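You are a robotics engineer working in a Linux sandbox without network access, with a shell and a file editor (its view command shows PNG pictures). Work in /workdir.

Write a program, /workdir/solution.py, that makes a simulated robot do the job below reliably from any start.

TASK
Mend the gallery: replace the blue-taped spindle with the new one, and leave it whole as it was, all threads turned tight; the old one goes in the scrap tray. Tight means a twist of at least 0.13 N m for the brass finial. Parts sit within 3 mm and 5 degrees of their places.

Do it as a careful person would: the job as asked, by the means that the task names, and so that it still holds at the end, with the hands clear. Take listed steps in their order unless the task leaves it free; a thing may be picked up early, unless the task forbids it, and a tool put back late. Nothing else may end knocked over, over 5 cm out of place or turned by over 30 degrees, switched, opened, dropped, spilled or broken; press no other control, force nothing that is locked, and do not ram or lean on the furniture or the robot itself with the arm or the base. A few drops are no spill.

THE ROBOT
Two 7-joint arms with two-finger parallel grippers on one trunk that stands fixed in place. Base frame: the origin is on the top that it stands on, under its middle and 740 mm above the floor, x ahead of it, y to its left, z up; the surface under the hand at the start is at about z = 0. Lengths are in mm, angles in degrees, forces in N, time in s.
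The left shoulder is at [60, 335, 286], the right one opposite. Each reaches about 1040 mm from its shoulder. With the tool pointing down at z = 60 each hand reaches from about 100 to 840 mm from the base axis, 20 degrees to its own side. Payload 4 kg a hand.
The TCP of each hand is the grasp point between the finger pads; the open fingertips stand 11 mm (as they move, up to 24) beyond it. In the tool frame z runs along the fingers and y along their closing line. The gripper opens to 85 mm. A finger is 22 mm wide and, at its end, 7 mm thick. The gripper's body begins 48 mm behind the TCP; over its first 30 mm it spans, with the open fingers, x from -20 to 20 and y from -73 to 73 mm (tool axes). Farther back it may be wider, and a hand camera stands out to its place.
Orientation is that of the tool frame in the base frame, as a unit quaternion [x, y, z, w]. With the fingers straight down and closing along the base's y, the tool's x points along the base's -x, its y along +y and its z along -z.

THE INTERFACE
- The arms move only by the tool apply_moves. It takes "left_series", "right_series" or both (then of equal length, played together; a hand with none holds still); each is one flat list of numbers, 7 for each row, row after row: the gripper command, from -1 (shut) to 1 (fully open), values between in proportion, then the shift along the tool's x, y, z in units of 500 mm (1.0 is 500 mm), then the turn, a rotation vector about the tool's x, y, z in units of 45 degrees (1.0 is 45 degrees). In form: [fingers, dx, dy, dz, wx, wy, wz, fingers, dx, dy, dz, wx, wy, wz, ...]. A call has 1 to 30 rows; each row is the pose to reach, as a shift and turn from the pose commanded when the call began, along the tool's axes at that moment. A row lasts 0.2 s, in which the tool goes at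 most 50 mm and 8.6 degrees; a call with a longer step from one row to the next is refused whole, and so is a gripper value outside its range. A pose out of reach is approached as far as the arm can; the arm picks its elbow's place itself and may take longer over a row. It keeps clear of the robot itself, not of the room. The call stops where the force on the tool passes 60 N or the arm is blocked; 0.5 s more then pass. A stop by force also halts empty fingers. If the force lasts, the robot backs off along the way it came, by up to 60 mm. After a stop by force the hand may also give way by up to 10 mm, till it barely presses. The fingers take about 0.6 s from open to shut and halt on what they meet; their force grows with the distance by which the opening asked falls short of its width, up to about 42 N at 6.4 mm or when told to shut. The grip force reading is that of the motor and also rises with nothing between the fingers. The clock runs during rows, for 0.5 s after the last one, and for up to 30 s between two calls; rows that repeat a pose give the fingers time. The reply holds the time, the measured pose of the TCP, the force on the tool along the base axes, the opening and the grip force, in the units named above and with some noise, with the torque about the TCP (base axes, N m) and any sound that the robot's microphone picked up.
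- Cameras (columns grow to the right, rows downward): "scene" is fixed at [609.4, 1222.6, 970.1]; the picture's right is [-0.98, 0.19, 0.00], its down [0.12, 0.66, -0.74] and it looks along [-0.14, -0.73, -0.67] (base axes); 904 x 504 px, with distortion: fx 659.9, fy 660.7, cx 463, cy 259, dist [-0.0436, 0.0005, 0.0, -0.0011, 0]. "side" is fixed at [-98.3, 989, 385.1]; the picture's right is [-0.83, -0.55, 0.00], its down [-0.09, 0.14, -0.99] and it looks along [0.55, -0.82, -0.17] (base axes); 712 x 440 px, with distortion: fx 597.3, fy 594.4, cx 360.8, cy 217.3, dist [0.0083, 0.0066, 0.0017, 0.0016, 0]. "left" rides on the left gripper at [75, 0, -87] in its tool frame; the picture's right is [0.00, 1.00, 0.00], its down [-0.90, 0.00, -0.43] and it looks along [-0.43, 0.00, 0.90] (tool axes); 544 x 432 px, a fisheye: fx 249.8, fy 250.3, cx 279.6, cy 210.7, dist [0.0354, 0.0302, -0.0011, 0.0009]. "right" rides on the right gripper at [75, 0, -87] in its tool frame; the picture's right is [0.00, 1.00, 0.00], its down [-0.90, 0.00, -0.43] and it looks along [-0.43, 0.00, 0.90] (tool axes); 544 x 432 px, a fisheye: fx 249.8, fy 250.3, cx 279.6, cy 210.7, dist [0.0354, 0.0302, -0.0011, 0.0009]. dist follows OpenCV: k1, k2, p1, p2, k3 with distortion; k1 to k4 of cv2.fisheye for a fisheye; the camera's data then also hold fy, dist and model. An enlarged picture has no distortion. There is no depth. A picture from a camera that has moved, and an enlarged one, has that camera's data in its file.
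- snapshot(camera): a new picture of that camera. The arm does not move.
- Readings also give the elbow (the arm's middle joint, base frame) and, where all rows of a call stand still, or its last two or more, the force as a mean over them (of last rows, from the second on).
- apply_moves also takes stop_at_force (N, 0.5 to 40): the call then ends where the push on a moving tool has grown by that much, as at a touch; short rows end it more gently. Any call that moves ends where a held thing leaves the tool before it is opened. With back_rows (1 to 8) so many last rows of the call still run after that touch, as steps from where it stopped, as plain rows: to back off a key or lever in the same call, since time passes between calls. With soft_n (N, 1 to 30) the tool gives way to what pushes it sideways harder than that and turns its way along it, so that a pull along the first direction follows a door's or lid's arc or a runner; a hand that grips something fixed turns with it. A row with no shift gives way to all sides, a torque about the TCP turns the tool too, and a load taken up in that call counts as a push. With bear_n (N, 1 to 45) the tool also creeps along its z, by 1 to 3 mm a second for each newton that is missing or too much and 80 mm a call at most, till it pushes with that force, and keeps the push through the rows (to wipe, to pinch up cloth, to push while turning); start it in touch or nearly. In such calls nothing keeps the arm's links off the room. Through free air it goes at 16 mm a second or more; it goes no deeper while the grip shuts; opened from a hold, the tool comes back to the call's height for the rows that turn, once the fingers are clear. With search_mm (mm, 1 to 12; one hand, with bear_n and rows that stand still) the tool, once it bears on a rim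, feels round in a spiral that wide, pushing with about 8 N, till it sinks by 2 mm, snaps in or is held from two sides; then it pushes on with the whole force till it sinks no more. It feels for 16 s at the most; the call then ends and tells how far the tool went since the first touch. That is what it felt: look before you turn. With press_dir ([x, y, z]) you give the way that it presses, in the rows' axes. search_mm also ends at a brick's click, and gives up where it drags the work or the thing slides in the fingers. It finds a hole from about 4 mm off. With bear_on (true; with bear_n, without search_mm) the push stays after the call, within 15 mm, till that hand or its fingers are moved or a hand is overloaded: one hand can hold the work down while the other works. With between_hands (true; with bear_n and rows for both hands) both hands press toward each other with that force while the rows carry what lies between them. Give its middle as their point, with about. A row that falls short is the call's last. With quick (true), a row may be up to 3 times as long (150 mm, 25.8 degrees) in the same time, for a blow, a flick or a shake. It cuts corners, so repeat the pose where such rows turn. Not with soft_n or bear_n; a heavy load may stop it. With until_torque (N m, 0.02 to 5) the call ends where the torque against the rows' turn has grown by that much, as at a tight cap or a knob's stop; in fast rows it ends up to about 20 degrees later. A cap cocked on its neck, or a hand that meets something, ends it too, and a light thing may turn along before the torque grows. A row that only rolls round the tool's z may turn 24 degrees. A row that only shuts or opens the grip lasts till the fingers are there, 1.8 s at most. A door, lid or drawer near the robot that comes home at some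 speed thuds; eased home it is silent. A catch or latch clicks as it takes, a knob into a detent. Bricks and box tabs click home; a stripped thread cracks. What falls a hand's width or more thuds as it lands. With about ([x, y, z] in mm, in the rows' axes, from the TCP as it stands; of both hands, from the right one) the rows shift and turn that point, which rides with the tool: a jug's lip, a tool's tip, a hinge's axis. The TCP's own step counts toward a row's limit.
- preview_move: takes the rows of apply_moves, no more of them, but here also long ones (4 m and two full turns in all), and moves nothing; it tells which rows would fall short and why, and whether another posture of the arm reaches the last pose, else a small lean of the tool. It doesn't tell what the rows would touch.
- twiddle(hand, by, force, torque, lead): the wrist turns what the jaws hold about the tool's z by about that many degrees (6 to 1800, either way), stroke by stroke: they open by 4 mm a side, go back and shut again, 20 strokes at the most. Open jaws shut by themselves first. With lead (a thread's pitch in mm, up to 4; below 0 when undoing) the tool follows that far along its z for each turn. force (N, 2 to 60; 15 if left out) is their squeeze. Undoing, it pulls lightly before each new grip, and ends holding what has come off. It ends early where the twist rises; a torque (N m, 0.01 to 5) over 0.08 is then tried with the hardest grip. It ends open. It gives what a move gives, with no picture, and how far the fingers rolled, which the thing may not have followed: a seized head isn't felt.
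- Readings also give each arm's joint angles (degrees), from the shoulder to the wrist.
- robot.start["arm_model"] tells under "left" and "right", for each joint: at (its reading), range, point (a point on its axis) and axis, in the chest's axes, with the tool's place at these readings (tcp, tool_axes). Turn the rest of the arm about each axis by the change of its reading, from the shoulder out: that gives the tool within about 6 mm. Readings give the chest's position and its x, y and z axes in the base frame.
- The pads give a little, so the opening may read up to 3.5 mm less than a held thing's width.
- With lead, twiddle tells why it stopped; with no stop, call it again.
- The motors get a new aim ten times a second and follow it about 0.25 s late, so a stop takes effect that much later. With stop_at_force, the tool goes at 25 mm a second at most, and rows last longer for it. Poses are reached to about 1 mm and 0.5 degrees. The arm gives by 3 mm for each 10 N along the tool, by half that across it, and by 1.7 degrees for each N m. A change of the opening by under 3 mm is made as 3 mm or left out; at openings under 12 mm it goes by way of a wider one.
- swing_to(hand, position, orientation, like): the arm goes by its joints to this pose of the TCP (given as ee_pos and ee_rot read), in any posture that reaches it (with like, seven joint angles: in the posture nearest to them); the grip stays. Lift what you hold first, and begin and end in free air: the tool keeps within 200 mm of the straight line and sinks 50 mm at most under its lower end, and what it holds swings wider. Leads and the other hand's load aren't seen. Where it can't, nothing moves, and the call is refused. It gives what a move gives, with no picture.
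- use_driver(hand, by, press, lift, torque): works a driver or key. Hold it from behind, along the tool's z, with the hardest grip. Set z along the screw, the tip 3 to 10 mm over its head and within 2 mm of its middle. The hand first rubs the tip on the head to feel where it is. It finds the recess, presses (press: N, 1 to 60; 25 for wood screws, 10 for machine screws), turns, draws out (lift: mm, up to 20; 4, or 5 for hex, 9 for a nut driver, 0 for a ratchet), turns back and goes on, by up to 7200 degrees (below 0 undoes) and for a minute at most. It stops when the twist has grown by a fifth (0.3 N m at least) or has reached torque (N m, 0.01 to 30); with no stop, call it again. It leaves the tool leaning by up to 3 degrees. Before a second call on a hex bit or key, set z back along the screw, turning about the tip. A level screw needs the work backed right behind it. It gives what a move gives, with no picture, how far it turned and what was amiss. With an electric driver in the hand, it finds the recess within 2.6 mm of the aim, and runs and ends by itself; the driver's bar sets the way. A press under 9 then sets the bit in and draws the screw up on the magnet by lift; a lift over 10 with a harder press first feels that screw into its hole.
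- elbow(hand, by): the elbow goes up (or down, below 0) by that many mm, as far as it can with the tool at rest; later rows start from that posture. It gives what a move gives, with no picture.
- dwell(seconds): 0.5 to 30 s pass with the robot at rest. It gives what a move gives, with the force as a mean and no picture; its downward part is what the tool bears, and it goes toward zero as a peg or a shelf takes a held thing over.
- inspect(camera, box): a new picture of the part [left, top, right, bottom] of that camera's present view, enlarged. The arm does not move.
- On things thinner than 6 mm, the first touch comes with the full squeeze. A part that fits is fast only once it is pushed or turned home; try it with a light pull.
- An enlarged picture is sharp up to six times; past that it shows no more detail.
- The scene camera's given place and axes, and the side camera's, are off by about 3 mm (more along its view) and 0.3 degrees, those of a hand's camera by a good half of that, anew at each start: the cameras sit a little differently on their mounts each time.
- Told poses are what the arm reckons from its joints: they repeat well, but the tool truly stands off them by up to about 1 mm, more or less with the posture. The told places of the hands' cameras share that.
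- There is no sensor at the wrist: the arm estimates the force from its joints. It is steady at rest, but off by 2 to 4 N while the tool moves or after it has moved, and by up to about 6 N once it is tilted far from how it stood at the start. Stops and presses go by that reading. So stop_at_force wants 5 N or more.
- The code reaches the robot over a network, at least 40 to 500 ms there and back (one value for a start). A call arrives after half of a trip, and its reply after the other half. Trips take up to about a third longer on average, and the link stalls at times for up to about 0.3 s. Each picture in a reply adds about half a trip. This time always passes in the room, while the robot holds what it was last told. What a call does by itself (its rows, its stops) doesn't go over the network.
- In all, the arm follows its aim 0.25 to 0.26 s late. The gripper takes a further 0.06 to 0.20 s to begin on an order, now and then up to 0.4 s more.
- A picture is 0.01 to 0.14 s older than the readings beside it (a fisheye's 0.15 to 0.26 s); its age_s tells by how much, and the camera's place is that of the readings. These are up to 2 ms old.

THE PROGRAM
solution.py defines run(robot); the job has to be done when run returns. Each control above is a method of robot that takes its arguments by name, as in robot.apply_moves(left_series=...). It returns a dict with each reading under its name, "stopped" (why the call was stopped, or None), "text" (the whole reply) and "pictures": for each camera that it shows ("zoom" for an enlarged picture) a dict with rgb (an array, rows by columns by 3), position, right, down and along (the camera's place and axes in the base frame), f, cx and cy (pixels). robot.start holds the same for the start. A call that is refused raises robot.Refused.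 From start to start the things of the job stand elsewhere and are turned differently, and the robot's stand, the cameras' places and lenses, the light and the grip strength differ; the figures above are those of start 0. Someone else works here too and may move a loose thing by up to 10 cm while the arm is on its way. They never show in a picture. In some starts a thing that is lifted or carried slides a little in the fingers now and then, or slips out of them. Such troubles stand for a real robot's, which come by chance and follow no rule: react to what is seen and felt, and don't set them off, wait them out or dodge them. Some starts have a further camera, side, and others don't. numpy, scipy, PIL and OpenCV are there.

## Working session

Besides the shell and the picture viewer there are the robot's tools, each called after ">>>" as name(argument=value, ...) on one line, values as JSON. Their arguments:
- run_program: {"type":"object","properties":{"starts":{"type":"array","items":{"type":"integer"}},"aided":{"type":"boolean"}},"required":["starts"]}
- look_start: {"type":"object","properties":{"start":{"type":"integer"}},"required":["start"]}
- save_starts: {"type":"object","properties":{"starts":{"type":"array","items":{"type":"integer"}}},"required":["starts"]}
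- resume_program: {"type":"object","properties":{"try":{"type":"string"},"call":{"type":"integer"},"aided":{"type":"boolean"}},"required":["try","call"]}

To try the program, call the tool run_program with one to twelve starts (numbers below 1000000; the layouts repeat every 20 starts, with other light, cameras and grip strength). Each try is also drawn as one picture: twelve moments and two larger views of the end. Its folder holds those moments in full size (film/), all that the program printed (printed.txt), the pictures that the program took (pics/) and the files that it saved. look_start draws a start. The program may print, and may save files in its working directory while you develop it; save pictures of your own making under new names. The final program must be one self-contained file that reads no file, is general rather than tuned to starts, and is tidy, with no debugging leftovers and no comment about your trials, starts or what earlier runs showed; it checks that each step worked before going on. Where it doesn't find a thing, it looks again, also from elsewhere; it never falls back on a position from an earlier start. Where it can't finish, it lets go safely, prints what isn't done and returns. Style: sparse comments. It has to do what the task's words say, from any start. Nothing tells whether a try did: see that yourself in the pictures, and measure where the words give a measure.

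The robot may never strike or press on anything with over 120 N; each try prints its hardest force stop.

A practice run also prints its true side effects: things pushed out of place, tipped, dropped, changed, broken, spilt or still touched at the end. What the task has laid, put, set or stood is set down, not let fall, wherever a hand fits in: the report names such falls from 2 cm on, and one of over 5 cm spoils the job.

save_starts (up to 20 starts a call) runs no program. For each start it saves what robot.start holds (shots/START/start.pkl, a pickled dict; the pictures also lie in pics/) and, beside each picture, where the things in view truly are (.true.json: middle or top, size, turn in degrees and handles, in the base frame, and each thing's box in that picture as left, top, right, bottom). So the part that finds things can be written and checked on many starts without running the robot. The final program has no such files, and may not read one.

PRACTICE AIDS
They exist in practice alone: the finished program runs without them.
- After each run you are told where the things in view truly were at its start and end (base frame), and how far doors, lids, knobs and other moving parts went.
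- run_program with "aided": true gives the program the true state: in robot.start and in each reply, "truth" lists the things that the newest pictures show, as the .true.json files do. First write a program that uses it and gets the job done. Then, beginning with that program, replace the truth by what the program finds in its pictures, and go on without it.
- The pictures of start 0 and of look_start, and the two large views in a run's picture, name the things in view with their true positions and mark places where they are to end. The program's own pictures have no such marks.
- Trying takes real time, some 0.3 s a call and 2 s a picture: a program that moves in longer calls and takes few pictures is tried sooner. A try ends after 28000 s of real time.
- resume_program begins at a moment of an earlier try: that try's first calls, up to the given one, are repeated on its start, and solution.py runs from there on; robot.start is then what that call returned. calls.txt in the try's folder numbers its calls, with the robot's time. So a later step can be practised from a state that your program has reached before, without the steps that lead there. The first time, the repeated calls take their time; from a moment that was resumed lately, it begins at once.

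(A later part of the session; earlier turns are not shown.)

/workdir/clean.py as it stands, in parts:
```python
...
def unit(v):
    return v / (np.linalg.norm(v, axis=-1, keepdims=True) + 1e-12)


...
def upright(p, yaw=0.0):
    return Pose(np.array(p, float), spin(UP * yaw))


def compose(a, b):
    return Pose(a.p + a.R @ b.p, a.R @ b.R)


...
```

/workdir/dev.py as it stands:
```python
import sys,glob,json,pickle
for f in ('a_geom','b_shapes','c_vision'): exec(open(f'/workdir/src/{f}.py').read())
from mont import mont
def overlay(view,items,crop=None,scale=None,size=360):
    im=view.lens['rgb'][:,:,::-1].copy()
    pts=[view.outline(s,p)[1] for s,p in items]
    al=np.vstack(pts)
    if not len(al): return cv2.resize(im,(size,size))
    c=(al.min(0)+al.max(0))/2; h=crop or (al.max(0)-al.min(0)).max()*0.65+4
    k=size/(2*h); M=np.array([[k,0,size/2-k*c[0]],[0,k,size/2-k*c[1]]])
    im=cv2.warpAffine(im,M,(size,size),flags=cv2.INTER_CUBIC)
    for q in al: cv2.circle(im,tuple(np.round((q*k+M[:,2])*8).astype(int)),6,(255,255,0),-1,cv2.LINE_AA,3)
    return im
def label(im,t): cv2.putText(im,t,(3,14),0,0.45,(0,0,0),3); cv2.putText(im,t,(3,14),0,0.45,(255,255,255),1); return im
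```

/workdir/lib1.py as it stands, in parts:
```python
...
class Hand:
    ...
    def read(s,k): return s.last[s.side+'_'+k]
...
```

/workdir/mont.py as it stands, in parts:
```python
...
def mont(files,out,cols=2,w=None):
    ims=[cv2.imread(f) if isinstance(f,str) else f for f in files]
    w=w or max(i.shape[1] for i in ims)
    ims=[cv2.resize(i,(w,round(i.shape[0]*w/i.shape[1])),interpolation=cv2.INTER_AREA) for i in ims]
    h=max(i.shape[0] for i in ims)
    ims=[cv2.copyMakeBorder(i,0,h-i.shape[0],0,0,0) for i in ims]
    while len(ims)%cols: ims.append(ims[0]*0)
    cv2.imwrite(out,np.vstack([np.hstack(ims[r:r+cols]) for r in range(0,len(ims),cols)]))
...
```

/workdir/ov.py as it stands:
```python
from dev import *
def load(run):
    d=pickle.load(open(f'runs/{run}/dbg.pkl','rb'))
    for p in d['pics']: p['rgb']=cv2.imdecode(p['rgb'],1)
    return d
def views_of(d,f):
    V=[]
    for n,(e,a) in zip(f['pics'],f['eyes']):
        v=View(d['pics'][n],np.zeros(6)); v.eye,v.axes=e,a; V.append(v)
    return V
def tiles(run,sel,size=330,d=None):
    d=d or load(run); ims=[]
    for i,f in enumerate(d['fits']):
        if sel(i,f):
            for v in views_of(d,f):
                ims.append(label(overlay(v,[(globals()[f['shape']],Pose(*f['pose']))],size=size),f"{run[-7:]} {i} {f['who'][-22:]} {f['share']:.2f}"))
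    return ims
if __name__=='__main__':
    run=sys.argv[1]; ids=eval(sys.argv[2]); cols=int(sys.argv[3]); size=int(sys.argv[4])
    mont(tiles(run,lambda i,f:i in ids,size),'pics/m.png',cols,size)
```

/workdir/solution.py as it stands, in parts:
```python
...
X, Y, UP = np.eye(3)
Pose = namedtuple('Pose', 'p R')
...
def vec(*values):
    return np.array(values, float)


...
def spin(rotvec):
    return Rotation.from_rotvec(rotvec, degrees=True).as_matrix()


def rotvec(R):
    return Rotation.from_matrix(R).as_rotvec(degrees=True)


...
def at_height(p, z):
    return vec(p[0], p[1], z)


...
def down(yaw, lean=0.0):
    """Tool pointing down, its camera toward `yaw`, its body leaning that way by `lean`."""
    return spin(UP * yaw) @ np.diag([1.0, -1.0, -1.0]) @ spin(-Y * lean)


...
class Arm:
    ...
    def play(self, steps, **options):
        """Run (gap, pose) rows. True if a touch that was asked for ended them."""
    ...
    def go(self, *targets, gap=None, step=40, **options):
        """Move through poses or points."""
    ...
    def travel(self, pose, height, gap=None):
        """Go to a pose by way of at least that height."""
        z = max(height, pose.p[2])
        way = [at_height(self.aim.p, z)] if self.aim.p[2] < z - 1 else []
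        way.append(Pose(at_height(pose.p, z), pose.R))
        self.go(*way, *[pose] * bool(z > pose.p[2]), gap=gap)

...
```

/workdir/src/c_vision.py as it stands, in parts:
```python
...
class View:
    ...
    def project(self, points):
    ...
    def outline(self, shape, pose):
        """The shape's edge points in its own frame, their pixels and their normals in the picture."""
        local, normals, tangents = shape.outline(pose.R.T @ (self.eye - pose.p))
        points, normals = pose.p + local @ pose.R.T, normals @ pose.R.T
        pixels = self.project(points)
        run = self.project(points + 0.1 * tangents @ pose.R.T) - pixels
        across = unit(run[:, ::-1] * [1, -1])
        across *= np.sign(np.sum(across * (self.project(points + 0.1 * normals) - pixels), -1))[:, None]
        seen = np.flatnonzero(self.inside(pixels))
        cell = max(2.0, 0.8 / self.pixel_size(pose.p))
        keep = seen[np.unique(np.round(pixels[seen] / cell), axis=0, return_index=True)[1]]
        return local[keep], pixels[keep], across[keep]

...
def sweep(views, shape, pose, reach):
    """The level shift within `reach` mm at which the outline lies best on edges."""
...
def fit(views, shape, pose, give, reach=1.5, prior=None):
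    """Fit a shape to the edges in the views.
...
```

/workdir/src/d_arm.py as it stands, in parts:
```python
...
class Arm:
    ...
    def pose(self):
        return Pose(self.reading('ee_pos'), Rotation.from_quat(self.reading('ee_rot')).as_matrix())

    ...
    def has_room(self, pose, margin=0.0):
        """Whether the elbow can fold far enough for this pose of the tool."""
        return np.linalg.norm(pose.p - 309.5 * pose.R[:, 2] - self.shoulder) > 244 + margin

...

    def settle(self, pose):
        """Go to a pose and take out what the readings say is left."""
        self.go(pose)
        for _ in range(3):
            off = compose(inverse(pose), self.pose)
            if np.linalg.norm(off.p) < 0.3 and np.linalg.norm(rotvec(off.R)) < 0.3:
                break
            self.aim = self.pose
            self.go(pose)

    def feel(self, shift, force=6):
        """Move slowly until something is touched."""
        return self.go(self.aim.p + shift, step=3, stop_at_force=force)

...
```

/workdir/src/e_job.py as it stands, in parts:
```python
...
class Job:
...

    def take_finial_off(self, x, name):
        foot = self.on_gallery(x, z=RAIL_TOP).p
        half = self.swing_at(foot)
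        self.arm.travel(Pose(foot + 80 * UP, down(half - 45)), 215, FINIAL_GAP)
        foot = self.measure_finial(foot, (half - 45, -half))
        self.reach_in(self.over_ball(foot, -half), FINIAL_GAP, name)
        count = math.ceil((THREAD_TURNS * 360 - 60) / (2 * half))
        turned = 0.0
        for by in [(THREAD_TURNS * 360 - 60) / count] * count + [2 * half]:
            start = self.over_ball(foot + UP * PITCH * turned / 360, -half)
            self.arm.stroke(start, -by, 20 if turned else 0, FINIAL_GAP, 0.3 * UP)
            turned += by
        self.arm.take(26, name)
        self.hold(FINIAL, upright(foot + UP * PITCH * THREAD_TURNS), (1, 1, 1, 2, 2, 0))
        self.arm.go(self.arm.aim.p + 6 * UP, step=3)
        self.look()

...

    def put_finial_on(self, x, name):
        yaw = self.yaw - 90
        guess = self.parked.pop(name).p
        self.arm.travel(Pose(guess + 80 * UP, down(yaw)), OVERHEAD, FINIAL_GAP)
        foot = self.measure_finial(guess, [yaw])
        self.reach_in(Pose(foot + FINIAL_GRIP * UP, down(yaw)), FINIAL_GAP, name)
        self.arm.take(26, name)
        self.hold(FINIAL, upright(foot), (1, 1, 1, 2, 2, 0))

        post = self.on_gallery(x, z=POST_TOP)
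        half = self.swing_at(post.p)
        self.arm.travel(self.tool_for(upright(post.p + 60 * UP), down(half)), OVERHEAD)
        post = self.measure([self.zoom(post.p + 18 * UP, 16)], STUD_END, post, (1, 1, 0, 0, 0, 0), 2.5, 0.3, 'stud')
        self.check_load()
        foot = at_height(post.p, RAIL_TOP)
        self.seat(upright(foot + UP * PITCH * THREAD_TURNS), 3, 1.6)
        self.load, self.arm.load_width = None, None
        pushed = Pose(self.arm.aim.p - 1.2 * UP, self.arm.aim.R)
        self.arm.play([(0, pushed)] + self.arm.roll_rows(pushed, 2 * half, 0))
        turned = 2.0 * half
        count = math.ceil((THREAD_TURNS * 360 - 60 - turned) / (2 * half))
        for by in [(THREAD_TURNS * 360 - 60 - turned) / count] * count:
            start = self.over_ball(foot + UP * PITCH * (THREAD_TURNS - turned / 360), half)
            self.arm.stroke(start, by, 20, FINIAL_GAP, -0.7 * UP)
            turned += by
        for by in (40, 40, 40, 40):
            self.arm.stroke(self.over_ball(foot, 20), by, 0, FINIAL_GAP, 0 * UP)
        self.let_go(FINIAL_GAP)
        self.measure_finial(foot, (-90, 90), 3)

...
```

```bash
cd /workdir; sed 's/  */ /g' runs/017_start1/out.txt
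```

```text
arrive cmd [0. 0. 0.] [0. 0. 0.] err [0.1 0.3 0.1] [0.23 0. 0.11] [ 8.6 8. 1.1 122.2 0. 49.9 -7.5]
dwell cmd [0. 0. 0.] [0. 0. 0.] err [0.2 0.3 0.1] [0.23 0. 0.11] [ 8.6 8. 1.1 122.2 0. 49.8 -7.5]
dwell cmd [0. 0. 0.] [0. 0. 0.] err [0.2 0.3 0.1] [0.23 0. 0.11] [ 8.6 8. 1.1 122.2 0. 49.8 -7.5]
dwell cmd [0. 0. 0.] [0. 0. 0.] err [0.2 0.3 0.1] [0.23 0. 0.11] [ 8.6 8. 1.1 122.2 0. 49.8 -7.5]
same cmd [0. 0. 0.] [0. 0. 0.] err [0.2 0.3 0.1] [0.23 0. 0.11] [ 8.6 8. 1.1 122.2 0. 49.8 -7.5]
same cmd [0. 0. 0.] [0. 0. 0.] err [0.2 0.3 0.1] [0.23 0. 0.11] [ 8.6 8. 1.1 122.2 0. 49.8 -7.5]
yaw cmd [0. 0. 0.] [0. 0. 0.2] err [0.2 0.3 0.1] [ 0.23 0. -0.09] [ 8.6 8. 1.1 122.2 0. 49.8 -7.5]
yaw cmd [0. 0. 0.] [0. 0. 0.4] err [0.2 0.3 0.1] [0.23 0. 0.17] [ 8.6 8. 1.2 122.2 0. 49.8 -8. ]
yaw cmd [0. 0. 0.] [0. 0. 0.6] err [0.2 0.3 0.1] [ 0.23 0. -0.03] [ 8.6 8. 1.2 122.2 0. 49.8 -8. ]
yaw cmd [0. 0. 0.] [0. 0. 0.8] err [0.2 0.3 0.1] [ 0.23 0. -0.23] [ 8.6 8. 1.2 122.2 0. 49.8 -8. ]
yaw cmd [0. 0. 0.] [0. 0. 1.] err [0.2 0.3 0.1] [0.23 0. 0.15] [ 8.7 8. 1.3 122.2 0. 49.8 -8.5]
yaw cmd [0. 0. 0.] [0. 0. 0.8] err [0.2 0.3 0.1] [0.23 0. 0.35] [ 8.7 8. 1.3 122.2 0. 49.8 -8.5]
yaw cmd [0. 0. 0.] [0. 0. 0.6] err [0.2 0.3 0. ] [ 0.23 0. -0.03] [ 8.6 8. 1.2 122.2 0. 49.8 -8. ]
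yaw cmd [0. 0. 0.] [0. 0. 0.4] err [0.2 0.3 0. ] [0.23 0. 0.17] [ 8.6 8. 1.2 122.2 0. 49.8 -8. ]
yaw cmd [0. 0. 0.] [0. 0. 0.2] err [0.2 0.3 0. ] [0.23 0. 0.37] [ 8.6 8. 1.2 122.2 0. 49.8 -8. ]
yaw cmd [0. 0. 0.] [0. 0. 0.] err [0.2 0.3 0. ] [0.23 0. 0.11] [ 8.6 8. 1.1 122.2 0. 49.8 -7.5]
x cmd [0.3 0. 0. ] [0. 0. 0.] err [-0.1 0.3 0. ] [0.23 0. 0.11] [ 8.6 8. 1.1 122.2 0. 49.8 -7.5]
x cmd [0.6 0. 0. ] [0. 0. 0.] err [ 0.4 -0.2 -0.1] [0.23 0. 0.11] [ 8.6 8.1 1.1 122. 0. 49.8 -7.6]
x cmd [0.9 0. 0. ] [0. 0. 0.] err [ 0.1 -0.2 0. ] [0.23 0. 0.11] [ 8.6 8.1 1.1 122. 0. 49.8 -7.6]
x cmd [1.2 0. 0. ] [0. 0. 0.] err [-0.2 -0.2 0. ] [0.23 0. 0.11] [ 8.6 8.1 1.1 122. 0. 49.8 -7.6]
x cmd [0.9 0. 0. ] [0. 0. 0.] err [ 0.1 -0.2 0. ] [0.23 0. 0.11] [ 8.6 8.1 1.1 122. 0. 49.8 -7.6]
x cmd [0.6 0. 0. ] [0. 0. 0.] err [ 0.4 -0.2 0. ] [0.23 0. 0.11] [ 8.6 8.1 1.1 122. 0. 49.8 -7.6]
x cmd [0.3 0. 0. ] [0. 0. 0.] err [ 0.7 -0.2 0. ] [0.23 0. 0.11] [ 8.6 8.1 1.1 122. 0. 49.8 -7.6]
x cmd [0. 0. 0.] [0. 0. 0.] err [ 0.3 0.4 -0.1] [0.23 0. 0.11] [ 8.6 8. 1.1 122.2 0. 49.8 -7.5]
y cmd [0. 0.3 0. ] [0. 0. 0.] err [ 0.3 0.1 -0.1] [0.23 0. 0.11] [ 8.6 8. 1.1 122.2 0. 49.8 -7.5]
y cmd [0. 0.6 0. ] [0. 0. 0.] err [ 0.3 -0.2 -0.1] [0.23 0. 0.11] [ 8.6 8. 1.1 122.2 0. 49.8 -7.5]
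y cmd [0. 0.9 0. ] [0. 0. 0.] err [ 0.3 -0.5 -0.1] [0.23 0. 0.11] [ 8.6 8. 1.1 122.2 0. 49.8 -7.5]
y cmd [0. 1.2 0. ] [0. 0. 0.] err [ 0.9 0. -0.1] [0.23 0. 0.11] [ 8.4 8.1 1.2 122.1 0. 49.8 -7.3]
y cmd [0. 0.9 0. ] [0. 0. 0.] err [ 0.9 0.3 -0.1] [0.23 0. 0.11] [ 8.5 8.1 1.2 122.1 0. 49.8 -7.3]
y cmd [0. 0.6 0. ] [0. 0. 0.] err [ 0.3 -0.2 0. ] [0.23 0. 0.11] [ 8.6 8. 1.1 122.2 0. 49.8 -7.5]
y cmd [0. 0.3 0. ] [0. 0. 0.] err [0.4 0.2 0. ] [0.23 0. 0.11] [ 8.6 8. 1.1 122.2 0. 49.8 -7.5]
y cmd [0. 0. 0.] [0. 0. 0.] err [0.4 0.5 0. ] [0.23 0. 0.11] [ 8.6 8. 1.1 122.2 0. 49.8 -7.5]
up cmd [0. 0. 8.] [0. 0. 0.] err [ 0.9 0. -0.3] [0.23 0. 0.11] [ 8.6 7.3 1.1 121.2 0. 51.5 -7.6]
down cmd [0. 0. 0.] [0. 0. 0.] err [0.6 0. 0. ] [0.23 0. 0.11] [ 8.6 8.1 1.1 122.1 0. 49.9 -7.5]
down2 cmd [ 0. 0. -5.] [0. 0. 0.] err [0.8 0. 0.2] [0.23 0. 0.11] [ 8.6 8.6 1.1 122.6 0. 48.8 -7.5]
down3 cmd [ 0. 0. -10.] [0. 0. 0.] err [ 0.4 0.1 -0.3] [0.23 0.11 0.11] [ 8.5 9.2 1.1 123.2 0. 47.7 -7.5]
up cmd [0. 0. 8.] [0. 0. 0.] err [0.5 0.1 0.4] [ 0.23 -0.11 0.11] [ 8.500e+00 7.100e+00 1.100e+00 1.213e+02 1.000e-01 5.150e+01
 -7.600e+00]
down cmd [0. 0. 0.] [0. 0. 0.] err [ 0.6 0.1 -0.1] [0.23 0. 0.11] [ 8.5 8.1 1.1 122.1 0. 49.8 -7.6]
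down2 cmd [ 0. 0. -5.] [0. 0. 0.] err [0.6 0.3 0. ] [0.23 0. 0.11] [ 8.5 8.6 1.1 122.7 0. 48.7 -7.5]
down3 cmd [ 0. 0. -10.] [0. 0. 0.] err [ 0.3 0. -0.3] [0.23 0.11 0.11] [ 8.5 9.2 1. 123.2 0. 47.7 -7.5]
up cmd [0. 0. 8.] [0. 0. 0.] err [ 0. 0.1 -0.2] [0.23 0. 0.11] [ 8.500e+00 7.200e+00 1.000e+00 1.213e+02 1.000e-01 5.150e+01
 -7.600e+00]
down cmd [0. 0. 0.] [0. 0. 0.] err [0.3 0.2 0.4] [0.23 0. 0.11] [ 8.5 8. 1. 122.1 0. 49.9 -7.6]
down2 cmd [ 0. 0. -5.] [0. 0. 0.] err [ 0.7 0. -0.1] [0.23 0. 0.11] [ 8.5 8.6 1. 122.7 0. 48.8 -7.6]
down3 cmd [ 0. 0. -10.] [0. 0. 0.] err [ 0.4 -0.3 0.1] [0.23 0.11 0.11] [ 8.5 9.1 1. 123.2 0. 47.8 -7.6]
```

```bash
cd /workdir; grep -v PIC runs/016_start12/dbg.txt | grep -E "put_finial_on(/stroke)? " | grep -v FIT| cut -c1-150 | sed 's/  */ /g;s/put_finial_on//'; grep -E "PIC (46|47|51|52|53) " runs/016_start12/dbg.txt | grep -o "('brass[^)]*)"; echo; grep -v PIC runs/016_start9/dbg.txt | grep -E "take_finial_off" | tail -22| cut -c1-150 | sed 's/  */ /g;s/take_finial_off//'; grep -E "calibrate.*FINIAL" runs/016_start9/dbg.txt | tail -10 | sed 's/  */ /g'
```

```text
#183 456.5  [386. 190.2 80.3] e [0.3 0.6 0.3] yaw -90 [ 0. -0.] F [-0.2, -1.2, -0.4] Mz 0.05 w 38.4 0.1 j4 122.7 
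#194 477.1  [461.3 289.6 225.3] e [ 0. -0.2 0.1] yaw 135 [-0.1 0. ] F [-0.7, -1.2, 0.0] Mz 0.06 w 25.9 29.9 j4 102.8 
#202 489.8  [462.5 292.7 184.6] e [0.4 0.3 0.7] yaw -135 [ 1. -0.8] F [-0.1, -2.3, 0.7] Mz 0.03 w 25.9 29.5 j4 104.6 
#203 499.7 /stroke [462.3 291. 183.2] e [-0.5 0.2 -0.4] yaw -126 [0.3 0. ] F [-1.6, -0.9, 0.9] Mz -0.08 w 25.6 23.0 j4 103.9 
#204 509.0 /stroke [462.6 291. 183.6] e [-0.2 0.2 0.8] yaw -126 [ 0.3 -0.1] F [-1.0, -0.9, 0.2] Mz -0.08 w 25.6 22.8 j4 103.8 
#205 518.4 /stroke [462.8 290.7 182.8] e [-0. -0.1 0.7] yaw -126 [0.3 0.2] F [-2.2, -2.0, 0.9] Mz -0.03 w 25.9 23.0 j4 104.0 
#206 527.6 /stroke [463. 290.6 182.7] e [ 0.2 -0.2 1.3] yaw -126 [ 0.3 -0.1] F [-0.1, -2.2, 0.4] Mz 0.05 w 25.9 23.3 j4 103.9 
#207 537.1 /stroke [462.7 290.5 181.6] e [-0.1 -0.3 1. ] yaw -126 [ 0.3 -0.1] F [-1.7, -1.0, 1.0] Mz 0.05 w 25.9 23.5 j4 104.0 
#208 546.6 /stroke [462.8 291.1 180.7] e [-0. 0.3 0.8] yaw -126 [ 0.4 -0.2] F [-2.7, -1.2, -0.6] Mz 0.0 w 25.9 23.8 j4 104.2 
#209 555.9 /stroke [462.7 290.8 180.6] e [-0.1 -0. 1.4] yaw -126 [0.4 0.1] F [-2.3, -0.5, 2.7] Mz 0.03 w 25.9 23.9 j4 104.2 
#210 561.1 /stroke [462.6 290.7 180.1] e [-0.2 -0.1 1.1] yaw -20 [0.2 0.2] F [-1.6, -1.6, 0.7] Mz 0.0 w 25.6 30.1 j4 105.5 
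#211 564.8 /stroke [462.8 290.9 180. ] e [-0. 0.1 1. ] yaw -19 [ 0.1 -0. ] F [0.0, -0.9, 0.7] Mz 0.28 w 25.6 30.2 j4 105.5 
#212 568.8 /stroke [463.3 290.5 180. ] e [ 0.5 -0.3 1. ] yaw -20 [0.2 0.1] F [-1.5, -1.8, 2.5] Mz -0.02 w 25.9 30.1 j4 105.6 
#213 572.9 /stroke [462.7 290.8 178.5] e [-0.1 -0. -0.5] yaw -20 [0.2 0.2] F [-1.5, -0.2, -0.2] Mz 0.04 w 25.9 29.8 j4 105.7 
#220 592.8  [315.9 189.5 80. ] e [ 0.2 -0.2 0. ] yaw -90 [ 0.2 -0.1] F [-0.4, -1.7, 0.9] Mz -0.05 w 38.4 0.0 j4 132.8 
#231 612.8  [237.6 291.2 226.1] e [-0. 0.5 0.2] yaw 105 [-0.1 0.1] F [-0.4, -0.4, -0.1] Mz -0.02 w 25.6 29.3 j4 132.6 
#246 633.7  [238.2 290.7 185. ] e [-0.7 -0.5 0.5] yaw -106 [-0.3 -0.9] F [-1.5, -0.9, 1.5] Mz -0.11 w 25.6 29.2 j4 140.2 
#247 641.8 /stroke [238.6 289.9 183.4] e [-0.3 -0.2 -0.3] yaw -106 [-0.3 -0.2] F [0.0, 0.2, 0.9] Mz -0.04 w 25.9 23.1 j4 140.2 
#248 650.0 /stroke [238. 290. 183.5] e [-0.9 -0.1 0.4] yaw -105 [-0.2 -0.3] F [-0.8, -0.8, 1.7] Mz -0.11 w 25.9 23.0 j4 140.3 
#249 658.0 /stroke [238.9 289.3 182. ] e [-0. -0.8 -0.6] yaw -105 [-0.1 -0.4] F [-2.3, -0.9, 0.1] Mz -0.07 w 25.6 23.2 j4 140.4 
#250 665.8 /stroke [238.5 289.3 182.4] e [-0.4 -0.8 0.4] yaw -105 [-0.3 -0.2] F [-2.7, -0.4, 2.3] Mz -0.02 w 25.9 23.4 j4 140.3 
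#251 673.7 /stroke [238.6 289.9 181.2] e [-0.3 -0.2 -0.2] yaw -106 [-0.2 -0.1] F [-0.2, -1.2, 0.4] Mz -0.06 w 25.9 22.7 j4 140.5 
#252 682.0 /stroke [238.8 289.1 180.8] e [-0.1 -1. 0. ] yaw -105 [-0.1 0.1] F [-2.0, 0.6, 0.1] Mz -0.03 w 25.6 22.7 j4 140.6 
#253 689.9 /stroke [238.7 289.3 180.3] e [-0.2 -0.8 0.1] yaw -106 [-0.2 -0.1] F [-1.3, -0.8, 1.5] Mz 0.01 w 25.9 23.4 j4 140.6 
#254 698.1 /stroke [238.5 289.8 179.5] e [-0.4 -0.3 -0.1] yaw -106 [-0.2 -0.1] F [-2.2, 0.4, 2.1] Mz 0.06 w 25.9 23.4 j4 140.8 
#255 706.5 /stroke [238.6 289.5 179.1] e [-0.3 -0.6 0. ] yaw -105 [-0.2 -0.3] F [-1.0, -1.1, -0.1] Mz -0.06 w 25.6 23.1 j4 140.8 
#256 711.2 /stroke [239. 289.4 178.4] e [ 0.1 -0.7 -0.6] yaw -20 [-0.3 0.2] F [-0.7, -1.1, 1.3] Mz -0.01 w 25.6 30.1 j4 140.7 
#257 714.7 /stroke [238.3 290. 178.5] e [-0.6 -0.1 -0.5] yaw -20 [-0.2 0.3] F [-0.5, 0.1, 1.4] Mz 0.25 w 25.6 29.4 j4 140.8 
#258 718.2 /stroke [238.5 290. 178.2] e [-0.4 -0.1 -0.8] yaw -20 [-0.3 0.1] F [-0.9, 0.2, 0.1] Mz 0.25 w 25.9 29.4 j4 140.8 
#259 721.7 /stroke [238.5 289.7 179.4] e [-0.4 -0.4 0.4] yaw -20 [-0.2 0.2] F [0.7, 0.2, 1.4] Mz 0.29 w 25.9 30.0 j4 140.7 
('brass fin', [461.0, 289.0, 201.0], 24.0, 0)
('brass fin', [314.0, 191.0, 20.0], 136.0, 0)
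('brass fin', [463.0, 289.0, 155.0], -2.0, 0)
('brass fin', [314.0, 191.0, 20.0], 136.0, 0)
('brass fin', [463.0, 289.0, 155.0], -2.0, 0)
('brass fin', [237.0, 292.0, 201.0], -28.0, 0)
('brass fin', [463.0, 289.0, 155.0], -2.0, 0)
('brass fin', [238.0, 291.0, 169.0], -29.0, 1)
('brass fin', [462.0, 289.0, 155.0], -2.0, 0)
('brass fin', [238.0, 291.0, 155.0], -55.0, 0)

#53 155.0 /measure_finial [188.6 341.4 215.7] e [0.3 0.8 0.7] yaw 60 [ 0.2 -0. ] F [3.3, -0.1, 0.4] Mz -0.16 w 38.4 0.1 j4 140.8 
#55 159.9 /measure_finial [188.9 340.9 215.5] e [0.6 0.3 0.5] yaw -105 [0.3 0. ] F [1.5, -0.4, -0.2] Mz -0.06 w 38.4 0.0 j4 140.4 
 FIT 25 /measure_finial FINIAL [189. 340.04 135. ] d [ 0.72 -0.53 0. ] rot [0. 0. 0.] share 0.84
#57 161.1 /reach_in [190.2 340.4 211.5] e [0.3 0.3 0.5] yaw -105 [-0.8 0.3] F [0.9, 0.3, -0.2] Mz -0.06 w 38.4 0.1 j4 140.6 
#58 163.4 /reach_in [190.5 340.3 180.3] e [1.2 0.3 1.3] yaw -105 [-0.9 0. ] F [1.0, 2.5, 0.9] Mz 0.01 w 38.4 0.0 j4 145.1 
#59 164.6 /reach_in/settle [190.5 340.3 180.3] e [1.2 0.3 1.3] yaw -105 [-0.9 0. ] F [0.7, 2.5, 0.9] Mz 0.01 w 38.4 0.1 j4 145.1 
#60 165.7 /reach_in/settle [189.5 340.7 180.3] e [0.2 0.7 1.3] yaw -105 [-1.4 0.3] F [1.7, 2.3, 0.6] Mz 0.03 w 38.4 0.0 j4 144.9 
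#61 166.5 /reach_in/settle [189.4 340.6 180.2] e [0.1 0.6 1.2] yaw -105 [-1.4 0.1] F [1.6, 2.2, 0.6] Mz 0.02 w 38.4 0.0 j4 144.9 left
#62 167.6 /reach_in/settle [190.4 340.4 180.3] e [1.1 0.4 1.3] yaw -105 [-0.9 0. ] F [1.9, 1.9, 0.5] Mz 0.03 w 38.4 0.0 j4 145.1 
#63 173.2 /stroke [190.1 339.9 180.7] e [ 0.8 -0.1 1.4] yaw 105 [-0.9 -0.2] F [-3.1, 0.2, 1.6] Mz -0.22 w 25.9 43.8 j4 145.0 
#64 183.1 /stroke [189.1 340.1 180.4] e [-0.2 0.1 0.5] yaw 105 [-0.9 -0.2] F [-2.2, -0.4, 2.1] Mz -0.14 w 25.6 25.4 j4 145.1 
#65 192.7 /stroke [189.5 339.8 181.3] e [ 0.3 -0.2 0.8] yaw 105 [-0.7 -0.2] F [-2.9, 0.7, 0.8] Mz -0.06 w 25.9 26.2 j4 145.0 
#66 202.2 /stroke [189.2 340.5 182.4] e [0. 0.5 1.4] yaw 105 [-0.4 -0.4] F [0.2, 0.3, 3.6] Mz -0.06 w 25.9 25.2 j4 145.0 
#67 212.2 /stroke [189.3 340.2 181.9] e [0.1 0.2 0.3] yaw 105 [-0.4 -0.4] F [-4.3, 0.7, 0.4] Mz -0.05 w 25.6 26.2 j4 145.1 
#68 222.4 /stroke [189.3 339.9 183.9] e [ 0.2 -0.1 1.7] yaw 105 [-0.3 0.1] F [-1.4, 1.4, 3.9] Mz -0.17 w 25.9 25.7 j4 145.0 
#69 232.7 /stroke [189.2 340. 184.6] e [ 0.2 -0. 1.8] yaw 105 [ 0. -0.3] F [-3.1, -1.6, 4.4] Mz -0.26 w 25.9 25.8 j4 145.0 
#70 243.1 /stroke [189.1 340. 185.1] e [ 0.1 -0. 1.7] yaw 105 [ 0.2 -0.1] F [-4.6, -0.8, 4.2] Mz -0.13 w 25.6 25.9 j4 145.0 
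#71 253.2 /stroke [188.9 339.5 184.8] e [-0.1 -0.5 0.8] yaw 105 [ 0.1 -0.2] F [-2.2, 2.1, -0.1] Mz 0.09 w 25.9 25.6 j4 145.0 
#72 263.1 /stroke [188.9 339.8 184.6] e [-0.1 -0.2 0.1] yaw 105 [ 0. -0.2] F [-1.9, 0.1, 0.6] Mz -0.2 w 25.9 26.2 j4 145.0 
#73 272.9 /stroke [189.1 340.5 184.9] e [ 0.1 0.5 -0.2] yaw 105 [ 0. -0.2] F [3.4, 0.2, 0.5] Mz -0.3 w 25.6 25.7 j4 145.1 
#74 274.1 /take/grip [189.1 340.5 184.7] e [ 0.1 0.5 -0.4] yaw 105 [ 0. -0.2] F [3.8, 0.3, 0.4] Mz -0.3 w 25.6 43.3 j4 145.1 
#75 275.3  [189.6 340.2 190.7] e [ 0.6 0.2 -0.4] yaw 105 [ 0.1 -0.1] F [3.1, 0.0, -0.3] Mz -0.28 w 25.6 42.6 j4 144.2 
 FIT 12 calibrate FINIAL [188.32 340.61 135. ] d [-1.09 1.07 0. ] rot [0. 0. 0.] share 0.81
 FIT 13 calibrate FINIAL [412.49 340.6 135. ] d [0.37 0.98 0. ] rot [0. 0. 0.] share 0.74
 FIT 14 calibrate FINIAL [188.51 340.91 135. ] d [0.09 0.38 0. ] rot [0. 0. 0.] share 0.94
 FIT 15 calibrate FINIAL [412.06 340.63 135. ] d [-0.83 0.06 0. ] rot [0. 0. 0.] share 0.76
 FIT 16 calibrate FINIAL [188.67 340.35 135. ] d [ 1.25 -0.18 0. ] rot [0. 0. 0.] share 0.66
 FIT 17 calibrate FINIAL [412.51 339.85 135. ] d [ 1.34 -0.72 0. ] rot [0. 0. 0.] share 0.79
 FIT 18 calibrate FINIAL [411.99 340.62 135. ] d [ 0.06 -0.04 0. ] rot [0. 0. 0.] share 0.93
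 FIT 19 calibrate FINIAL [411.99 340.46 135. ] d [-0.03 -0. 0. ] rot [0. 0. 0.] share 0.93
 FIT 20 calibrate FINIAL [411.95 340.58 135. ] d [-0.08 0.01 0. ] rot [0. 0. 0.] share 0.87
 FIT 21 calibrate FINIAL [412. 340.75 135. ] d [ 0.07 -0.01 0. ] rot [0. 0. 0.] share 0.97
```

```bash
cd /workdir; cat src/[a-d]_*.py > solution.py; cat >> solution.py <<'E'
def run(robot):
    A=Arm(robot,'left'); f=open('out.txt','w')
    o=Arm(robot,'right'); o.go(at_height(o.aim.p, 400), Pose(vec(340, -300, 400), down(135)))
    P=Pose(vec(356,290,200),down(0))
    rail=np.array([[106,0,23],[-118,0,23.]]); tip=np.array([[0,0,99.]])
    def err(P,m):
        q=A.pose; return np.linalg.norm(((q.p+m@q.R.T)-(P.p+m@P.R.T))[:,:2],axis=1).max()
    A.travel(P,260,40)
    for name,gain,r,yaw in (('rebase',1,0,0),('half',0.5,0,0),('jig',0,2,1),('jighalf',0.4,2,1),('bigjig',0,5,2)):
        out=[]
        for k in range(16):
            q=A.pose
            A.aim=Pose(P.p+gain*(q.p-P.p),spin(gain*rotvec(q.R@P.R.T))@P.R)
            a=2.4*k
            away=Pose(P.p+r*vec(math.cos(a),math.sin(a),1),spin(UP*yaw*(-1)**k)@P.R)
            if r: A.play([(40,away),(40,away),(40,P),(40,P)])
            else: A.go(P)
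            out.append((err(P,rail),err(P,tip)))
        print(name,np.round(np.array(out).T,1).tolist(),file=f,flush=True)
E
```

```text
(no output)
```

>>> run_program(starts=[1,17], aided=true)

```text
start 1: the program ran to its end; ended at 107 s after 82 calls; force stops 0; side effects: none; picture: runs/018_start1/film.png
truly, at the start (base frame, mm): spindle middle [416.0, 290.0, 76.0], turned -180.0 degrees; spindle middle [372.0, 290.0, 76.0], turned -180.0 degrees; spindle middle [483.0, 214.0, 67.0], turned -159.0 degrees; spindle middle [284.0, 290.0, 76.0], turned -180.0 degrees; top rail middle [350.0, 290.0, 128.0], turned 180.0 degrees; brass finial middle [462.0, 290.0, 155.0], turned -180.0 degrees; brass finial middle [238.0, 290.0, 155.0], turned -180.0 degrees; blue-taped spindle middle [328.0, 290.0, 76.0], turned -180.0 degrees; scrap tray top [666.0, 295.0, 4.0], turned 177.0 degrees; broad diamond middle [375.0, -22.0, 10.0], turned -86.0 degrees; broad diamond middle [280.0, 25.0, 10.0], turned -96.0 degrees; broad diamond middle [470.0, 25.0, 10.0], turned -83.0 degrees; broad diamond middle [280.0, -70.0, 10.0], turned -82.0 degrees; broad diamond middle [470.0, -70.0, 10.0], turned -99.0 degrees; spindle block middle [483.0, 214.0, 11.0], turned -159.0 degrees; gallery base middle [350.0, 290.0, 77.0], turned -180.0 degrees
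truly, at the end (base frame, mm): spindle middle [416.0, 290.0, 76.0], turned -180.0 degrees; spindle middle [372.0, 290.0, 76.0], turned -180.0 degrees; spindle middle [483.0, 214.0, 67.0], turned -159.0 degrees; spindle middle [284.0, 290.0, 76.0], turned -180.0 degrees; top rail middle [350.0, 290.0, 128.0], turned 180.0 degrees; brass finial middle [462.0, 290.0, 155.0], turned -180.0 degrees; brass finial middle [238.0, 290.0, 155.0], turned -180.0 degrees; blue-taped spindle middle [328.0, 290.0, 76.0], turned -180.0 degrees; scrap tray top [666.0, 295.0, 4.0], turned 177.0 degrees; gallery base middle [350.0, 290.0, 77.0], turned -180.0 degrees; spindle block middle [483.0, 214.0, 11.0], turned -159.0 degrees; broad diamond middle [280.0, 25.0, 10.0], turned -96.0 degrees; broad diamond middle [470.0, 25.0, 10.0], turned -83.0 degrees; scrap tray middle [666.0, 295.0, 18.0], turned 177.0 degrees; broad diamond middle [375.0, -22.0, 10.0], turned -86.0 degrees; ten-sided frame middle [335.0, -250.0, 12.0], turned -90.0 degrees

start 17: the program ran to its end; ended at 110 s after 82 calls; force stops 0; side effects: none; picture: runs/018_start17/film.png
truly, at the start (base frame, mm): spindle middle [416.0, 290.0, 76.0], turned -180.0 degrees; spindle middle [372.0, 290.0, 76.0], turned -180.0 degrees; spindle middle [465.0, 207.0, 67.0], turned 176.0 degrees; spindle middle [284.0, 290.0, 76.0], turned -180.0 degrees; top rail middle [350.0, 290.0, 128.0], turned 180.0 degrees; brass finial middle [462.0, 290.0, 155.0], turned -180.0 degrees; brass finial middle [238.0, 290.0, 155.0], turned -180.0 degrees; blue-taped spindle middle [328.0, 290.0, 76.0], turned -180.0 degrees; scrap tray top [662.0, 247.0, 4.0], turned 177.0 degrees; broad diamond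 middle [470.0, 25.0, 10.0], turned -83.0 degrees; spindle block middle [465.0, 207.0, 11.0], turned 176.0 degrees; broad diamond middle [375.0, -22.0, 10.0], turned -86.0 degrees; parquetry leaflet middle [639.0, -90.0, 133.0], turned -90.0 degrees; broad diamond middle [470.0, -70.0, 10.0], turned -99.0 degrees; broad diamond middle [280.0, 25.0, 10.0], turned -96.0 degrees; gallery base middle [350.0, 290.0, 77.0], turned -180.0 degrees
truly, at the end (base frame, mm): spindle middle [416.0, 290.0, 76.0], turned -180.0 degrees; spindle middle [372.0, 290.0, 76.0], turned -180.0 degrees; spindle middle [465.0, 207.0, 67.0], turned 176.0 degrees; spindle middle [284.0, 290.0, 76.0], turned -180.0 degrees; top rail middle [350.0, 290.0, 128.0], turned 180.0 degrees; brass finial middle [462.0, 290.0, 155.0], turned -180.0 degrees; brass finial middle [238.0, 290.0, 155.0], turned -180.0 degrees; blue-taped spindle middle [328.0, 290.0, 76.0], turned -180.0 degrees; scrap tray top [662.0, 247.0, 4.0], turned 177.0 degrees; gallery base middle [350.0, 290.0, 77.0], turned -180.0 degrees; spindle block middle [465.0, 207.0, 11.0], turned 176.0 degrees; broad diamond middle [280.0, 25.0, 10.0], turned -96.0 degrees; broad diamond middle [470.0, 25.0, 10.0], turned -83.0 degrees; scrap tray middle [662.0, 247.0, 18.0], turned 177.0 degrees; broad diamond middle [375.0, -22.0, 10.0], turned -86.0 degrees; ten-sided frame middle [335.0, -250.0, 12.0], turned -90.0 degrees
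```

```bash
cd /workdir; sed 's/, / /g' runs/018_start*/out.txt
```

```text
rebase [[0.5 0.7 0.3 1.1 0.7 0.8 0.6 0.9 0.8 1.0 1.6 0.6 0.8 0.6 0.9 0.9] [0.5 0.7 0.4 0.3 0.6 0.6 0.4 0.4 1.1 1.2 0.4 0.7 0.4 0.4 0.7 0.7]]
half [[1.7 0.7 0.7 0.8 0.2 1.0 0.1 0.1 0.1 0.1 0.2 0.3 0.3 0.1 0.3 0.1] [1.0 0.5 0.5 0.6 0.4 0.8 0.4 0.4 0.6 0.5 0.4 0.6 0.6 0.6 0.2 0.1]]
jig [[0.4 0.4 0.2 0.3 0.4 0.5 0.4 0.4 0.5 0.5 0.4 0.7 0.8 0.4 0.4 0.5] [0.3 0.3 0.4 0.1 0.4 0.2 0.5 0.8 0.6 0.2 0.3 0.2 0.1 0.7 0.4 0.9]]
jighalf [[0.4 0.6 0.6 0.4 0.3 0.3 0.6 0.4 0.5 0.7 0.2 0.5 0.4 0.6 0.5 0.5] [0.5 0.5 0.5 0.2 0.6 0.5 0.9 0.4 0.4 0.7 0.1 0.4 0.3 0.2 0.4 0.6]]
bigjig [[0.6 0.1 0.1 0.5 0.1 0.3 0.4 0.8 0.5 0.6 0.2 0.1 0.4 1.3 0.3 0.5] [0.4 0.4 0.3 0.5 0.4 0.6 0.3 1.0 0.8 0.8 0.2 0.4 0.4 0.8 0.1 0.4]]
rebase [[1.0 0.8 0.5 0.8 0.9 1.2 0.6 0.5 0.5 0.4 0.8 0.4 0.4 1.5 0.8 0.4] [1.0 0.6 0.5 0.8 0.7 0.5 0.6 0.4 0.4 0.2 0.2 0.2 0.2 1.3 0.2 0.2]]
half [[0.4 0.4 0.4 0.4 1.0 0.4 0.3 0.3 0.4 1.0 0.5 0.5 0.4 1.3 0.8 0.9] [0.2 0.2 0.2 0.2 0.2 0.2 0.4 0.1 0.3 0.2 0.4 0.4 0.2 0.6 0.7 0.6]]
jig [[0.8 0.8 0.7 0.8 0.5 0.7 0.7 0.4 0.3 0.3 0.3 0.4 0.2 0.6 0.8 1.0] [0.6 0.9 0.8 0.6 0.4 0.5 0.7 0.4 0.3 0.4 0.4 0.5 0.4 0.5 0.6 0.6]]
jighalf [[0.3 0.2 0.3 0.1 0.8 0.6 0.6 0.4 0.3 0.6 0.5 0.3 0.3 0.3 0.5 0.6] [0.2 0.2 0.4 0.1 0.7 0.6 0.6 0.4 0.3 0.3 0.4 0.1 0.5 0.5 0.4 0.6]]
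bigjig [[0.9 0.6 0.2 0.8 0.3 0.2 0.8 0.9 0.3 0.8 0.6 0.8 0.4 0.8 0.5 0.4] [0.2 0.6 0.4 0.9 0.5 0.5 0.7 1.3 0.6 1.1 0.7 0.8 0.1 0.7 0.3 0.4]]
```

```bash
cd /workdir; cat > src/b_shapes.py <<'E'

# ---------------------------------------------------------------- shapes

class Lathe:
    """A turned part, given by (z, radius) corners from foot to top."""

    def __init__(self, *corners):
        self.corners = np.array(corners, float)
        self.length = self.corners[-1, 0]
        line = np.vstack([[self.corners[0, 0], 0], self.corners, [self.length, 0]])
        rows, before = [], None
        for a, b in zip(line, line[1:]):
            slope = math.atan2(a[1] - b[1], b[0] - a[0])
            if before is not None:
                rows += [(*a, s) for s in np.linspace(before, slope, 6)]
            rows += [(*c, slope) for c in np.linspace(a, b, 2 + int(np.linalg.norm(b - a)))]
            before = slope
        z, r, slope = np.array(rows).T[:, :, None]
        around = np.linspace(0, 2 * np.pi, 73)[None]
        cos, sin, one = np.cos(around), np.sin(around), np.ones_like(around)
        self.skin = np.stack([r * cos, r * sin, z * one], -1)
        self.normals = np.stack([np.cos(slope) * cos, np.cos(slope) * sin, np.sin(slope) * one], -1)

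    def contains(self, points):
        radius = np.interp(points[..., 2], *self.corners.T, left=0, right=0)
        return np.hypot(points[..., 0], points[..., 1]) < radius

    def outline(self, eye):
        """Points of the silhouette seen from `eye`, and its tangents there."""
        facing = np.sum((eye - self.skin) * self.normals, -1)
        both = np.concatenate([self.skin, self.normals], -1)
        found = []
        for f, g in ((facing, both), (facing.T, both.swapaxes(0, 1))):
            flips = f[:-1] * f[1:] < 0
            share = (f[:-1][flips] / (f[:-1][flips] - f[1:][flips]))[:, None]
            found.append(g[:-1][flips] * (1 - share) + g[1:][flips] * share)
        points, normals = np.hsplit(np.vstack(found), 2)
        keep = np.unique(np.round(points / 0.8), axis=0, return_index=True)[1]
        points, normals, rays = points[keep], unit(normals[keep]), unit(points[keep] - eye)
        along = np.arange(-self.length, self.length, 0.7)[:, None, None]
        free = ~self.contains(points + 0.4 * normals + along * rays).any(0)
        return points[free], np.cross(normals, rays)[free]


class Edges:
    """Fixed edges: points with their tangents."""

    def __init__(self, points, tangents):
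        self.points, self.tangents = points, tangents

    def outline(self, eye):
        return self.points, self.tangents


class Group:
    def __init__(self, *members):
        self.members = members

    def outline(self, eye):
        return [np.vstack(part) for part in zip(*[member.outline(eye) for member in self.members])]


def circle(centre, radius):
    angles = np.linspace(0, 2 * np.pi, 40, endpoint=False)
    out = np.outer(np.cos(angles), X) + np.outer(np.sin(angles), Y)
    return Edges(np.add(centre, radius * out), np.cross(UP, out))


def line(a, b):
    points = np.linspace(a, b, int(math.dist(a, b) / 2))[1:-1]
    return Edges(points, 0 * points + unit(np.subtract(b, a)))


def rectangle(length, width, z):
    corners = [(x * length / 2, y * width / 2, z) for x, y in ((1, 1), (-1, 1), (-1, -1), (1, -1), (1, 1))]
    return Group(*map(line, corners, corners[1:]))


POST_X = 112.0
SLOTS = (-66.0, -22.0, 22.0, 66.0)
BASE_TOP, POST_TOP, RAIL_TOP, STUD_TOP = 31.0, 121.0, 135.0, 144.0
TENON, SPINDLE_FOOT, BLOCK_FOOT = 8.0, 23.0, 14.0
BALL = 26.0 * UP
THREAD_TURNS, PITCH = 6, 1.0

FINIAL = Lathe((0, 11), (11, 11), (11.01, 6), (14, 6), (18, 11.5), (22, 13), (30, 13), (36, 9.7), (40, 2.8))
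SPINDLE = Lathe((0, 3), (1, 4), (8, 4), (8.01, 7.5), (15, 7.5), (17, 5), (20.3, 6.8), (21.7, 6.8), (25, 4.9),
                (33.5, 5.9), (43.5, 7.9), (61.5, 7.9), (72, 5.9), (80.2, 4.9), (83.5, 6.8), (85, 6.8),
                (88.2, 5), (90.3, 7.5), (98, 7.5), (98.01, 4), (105, 4), (106, 3))
POST = Group(Lathe((0, 2.9), (22.2, 2.9), (23, 2.1)), circle((0, 0, 0), 11))
STUD_END = Group(Lathe((14, 2.9), (22.2, 2.9), (23, 2.1)), circle((0, 0, 23), 2.1))
RAIL_HOLE = circle((POST_X, 0, 14), 3.5)
RAIL = Group(rectangle(270, 30, 14), RAIL_HOLE, circle((-POST_X, 0, 14), 3.5))
RAIL_FRONT = Group(RAIL_HOLE, *[line((28, y, 14), (135, y, 14)) for y in (-15, 15)])
SOCKET = circle((0, 0, 0), 4.4)
TRAY = rectangle(170, 100, 35)

E
python3 - <<'E'
s=open('/workdir/src/c_vision.py').read()
a=s.index("        local, normals, tangents = shape"); b=s.index("        seen = np.flatnonzero")
s=s[:a]+'''        local, tangents = shape.outline(pose.R.T @ (self.eye - pose.p))
        points = pose.p + local @ pose.R.T
        pixels = self.project(points)
        across = unit((self.project(points + 0.1 * tangents @ pose.R.T) - pixels)[:, ::-1] * [1, -1])
'''+s[b:]
open('/workdir/src/c_vision.py','w').write(s)
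s=open('/workdir/src/d_arm.py').read()
a=s.index("    def settle("); b=s.index("    def feel(")
s=s[:a]+'''    def settle(self, pose, marks=np.zeros((1, 3)), slack=0.45):
        """Go to a pose. The joints stick, so come at it anew until the tool's `marks` are over their places."""
        self.go(pose)
        for k in range(9):
            now = self.pose
            off = now.p - pose.p + marks @ (now.R - pose.R).T
            if np.linalg.norm(off[:, :2], axis=1).max() < slack + 0.03 * k:
                break
            self.aim = Pose(pose.p + 0.4 * (now.p - pose.p), spin(0.4 * rotvec(now.R @ pose.R.T)) @ pose.R)
            away = Pose(pose.p + 1.8 * vec(math.cos(2.4 * k), math.sin(2.4 * k), 1), spin(UP * (-1) ** k) @ pose.R)
            self.play([(self.gap, there) for there in (away, away, pose, pose)])

'''+s[b:]
s=s.replace("> 244 + margin","> 246 + margin")
open('/workdir/src/d_arm.py','w').write(s)
E
cat > v6.py <<'E'
from ov import *
ims=[]
for run in ('016_start12','016_start1'):
    d=load(run)
    for i,f in enumerate(d['fits']):
        V=views_of(d,f); g=Pose(*f['prior'])
        if f['shape']=='POSTS':
            for v,x in zip(V,(-112,112)):
                q=compose(g,upright((x,0,121))); p,s=fit([v],POST,sweep([v],POST,q,4),(3,3,0,0,0,0),prior=q)
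                print(run,i,'post',p.p.round(2),round(s,2)); ims.append(overlay(v,[(POST,p)],size=330))
        if f['shape']=='STUD_END':
            v=V[0]; p,s=fit([v],STUD_END,sweep([v],STUD_END,g,3),(3,3,0,0,0,0),prior=g); print(run,i,'stud',p.p.round(2),np.round(f['pose'][0],2),round(s,2)); ims.append(overlay(v,[(STUD_END,p)],size=330))
        if f['shape']=='RAIL' and 'check' in f['who'] and 'seat' not in f['who']:
            V=V[1:]; p,s=fit(V,RAIL_FRONT,sweep(V,RAIL_FRONT,g,4),(2,0.5,1,0.2,2,0.5),prior=g); print(run,i,'held',p.p.round(2),(p.p-g.p).round(2),rotvec(p.R@g.R.T).round(2),round(s,2)); ims.append(overlay(V[0],[(RAIL_FRONT,p)],size=330))
        if f['shape']=='RAIL' and 'check' not in f['who']:
            for v,x in zip(V,(-112,112)):
                p,s=fit([v],RAIL,sweep([v],RAIL,g,4),(3,3,0,0,0,0),prior=g); print(run,i,'rail',p.p.round(2),round(s,2))
                if run=='016_start1': ims.append(overlay(v,[(RAIL,p)],size=330))
mont(ims,'pics/m.png',6,330)
E
python3 v6.py
```

```text
016_start12 29 rail [350.67 289.12 121.  ] 0.9
016_start12 29 rail [349.39 290.79 121.  ] 0.75
016_start12 30 held [349.68 124.64  38.24] [-0.78 -0.29 -1.44] [-0.   -0.41  0.16] 0.94
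016_start12 31 post [238.84 288.89 121.  ] 0.85
016_start12 31 post [461.91 290.5  121.  ] 0.86
016_start12 39 post [238.63 288.46 121.  ] 0.85
016_start12 39 post [461.71 290.17 121.  ] 0.88
016_start12 40 rail [350.35 124.56   0.  ] 1.0
016_start12 40 rail [349.83 124.01   0.  ] 0.95
016_start12 41 held [350.12 291.72 166.91] [0.17 0.12 1.24] [-0.01  0.76 -0.49] 0.94
016_start12 44 stud [463.21 290.49 121.  ] [462.83 290.81 121.  ] 0.96
016_start12 48 stud [239.22 289.29 121.  ] [238.94 290.11 121.  ] 0.85
016_start1 30 rail [348.05 288.99 121.  ] 0.89
016_start1 30 rail [348.54 290.7  121.  ] 0.81
016_start1 31 held [349.42 124.43  40.21] [ 1.28 -0.13 -0.69] [ 0.   -0.06 -0.01] 0.82
016_start1 32 post [236.47 288.69 121.  ] 0.8
016_start1 32 post [460.95 290.15 121.  ] 0.86
016_start1 40 post [236.71 288.34 121.  ] 0.82
016_start1 40 post [461.53 290.11 121.  ] 0.84
016_start1 41 rail [348.31 123.44   0.  ] 1.0
016_start1 41 rail [348.84 123.11   0.  ] 0.94
016_start1 42 held [348.95 291.07 165.26] [ 0.28  0.09 -0.34] [-0.01  0.07  0.23] 0.89
```

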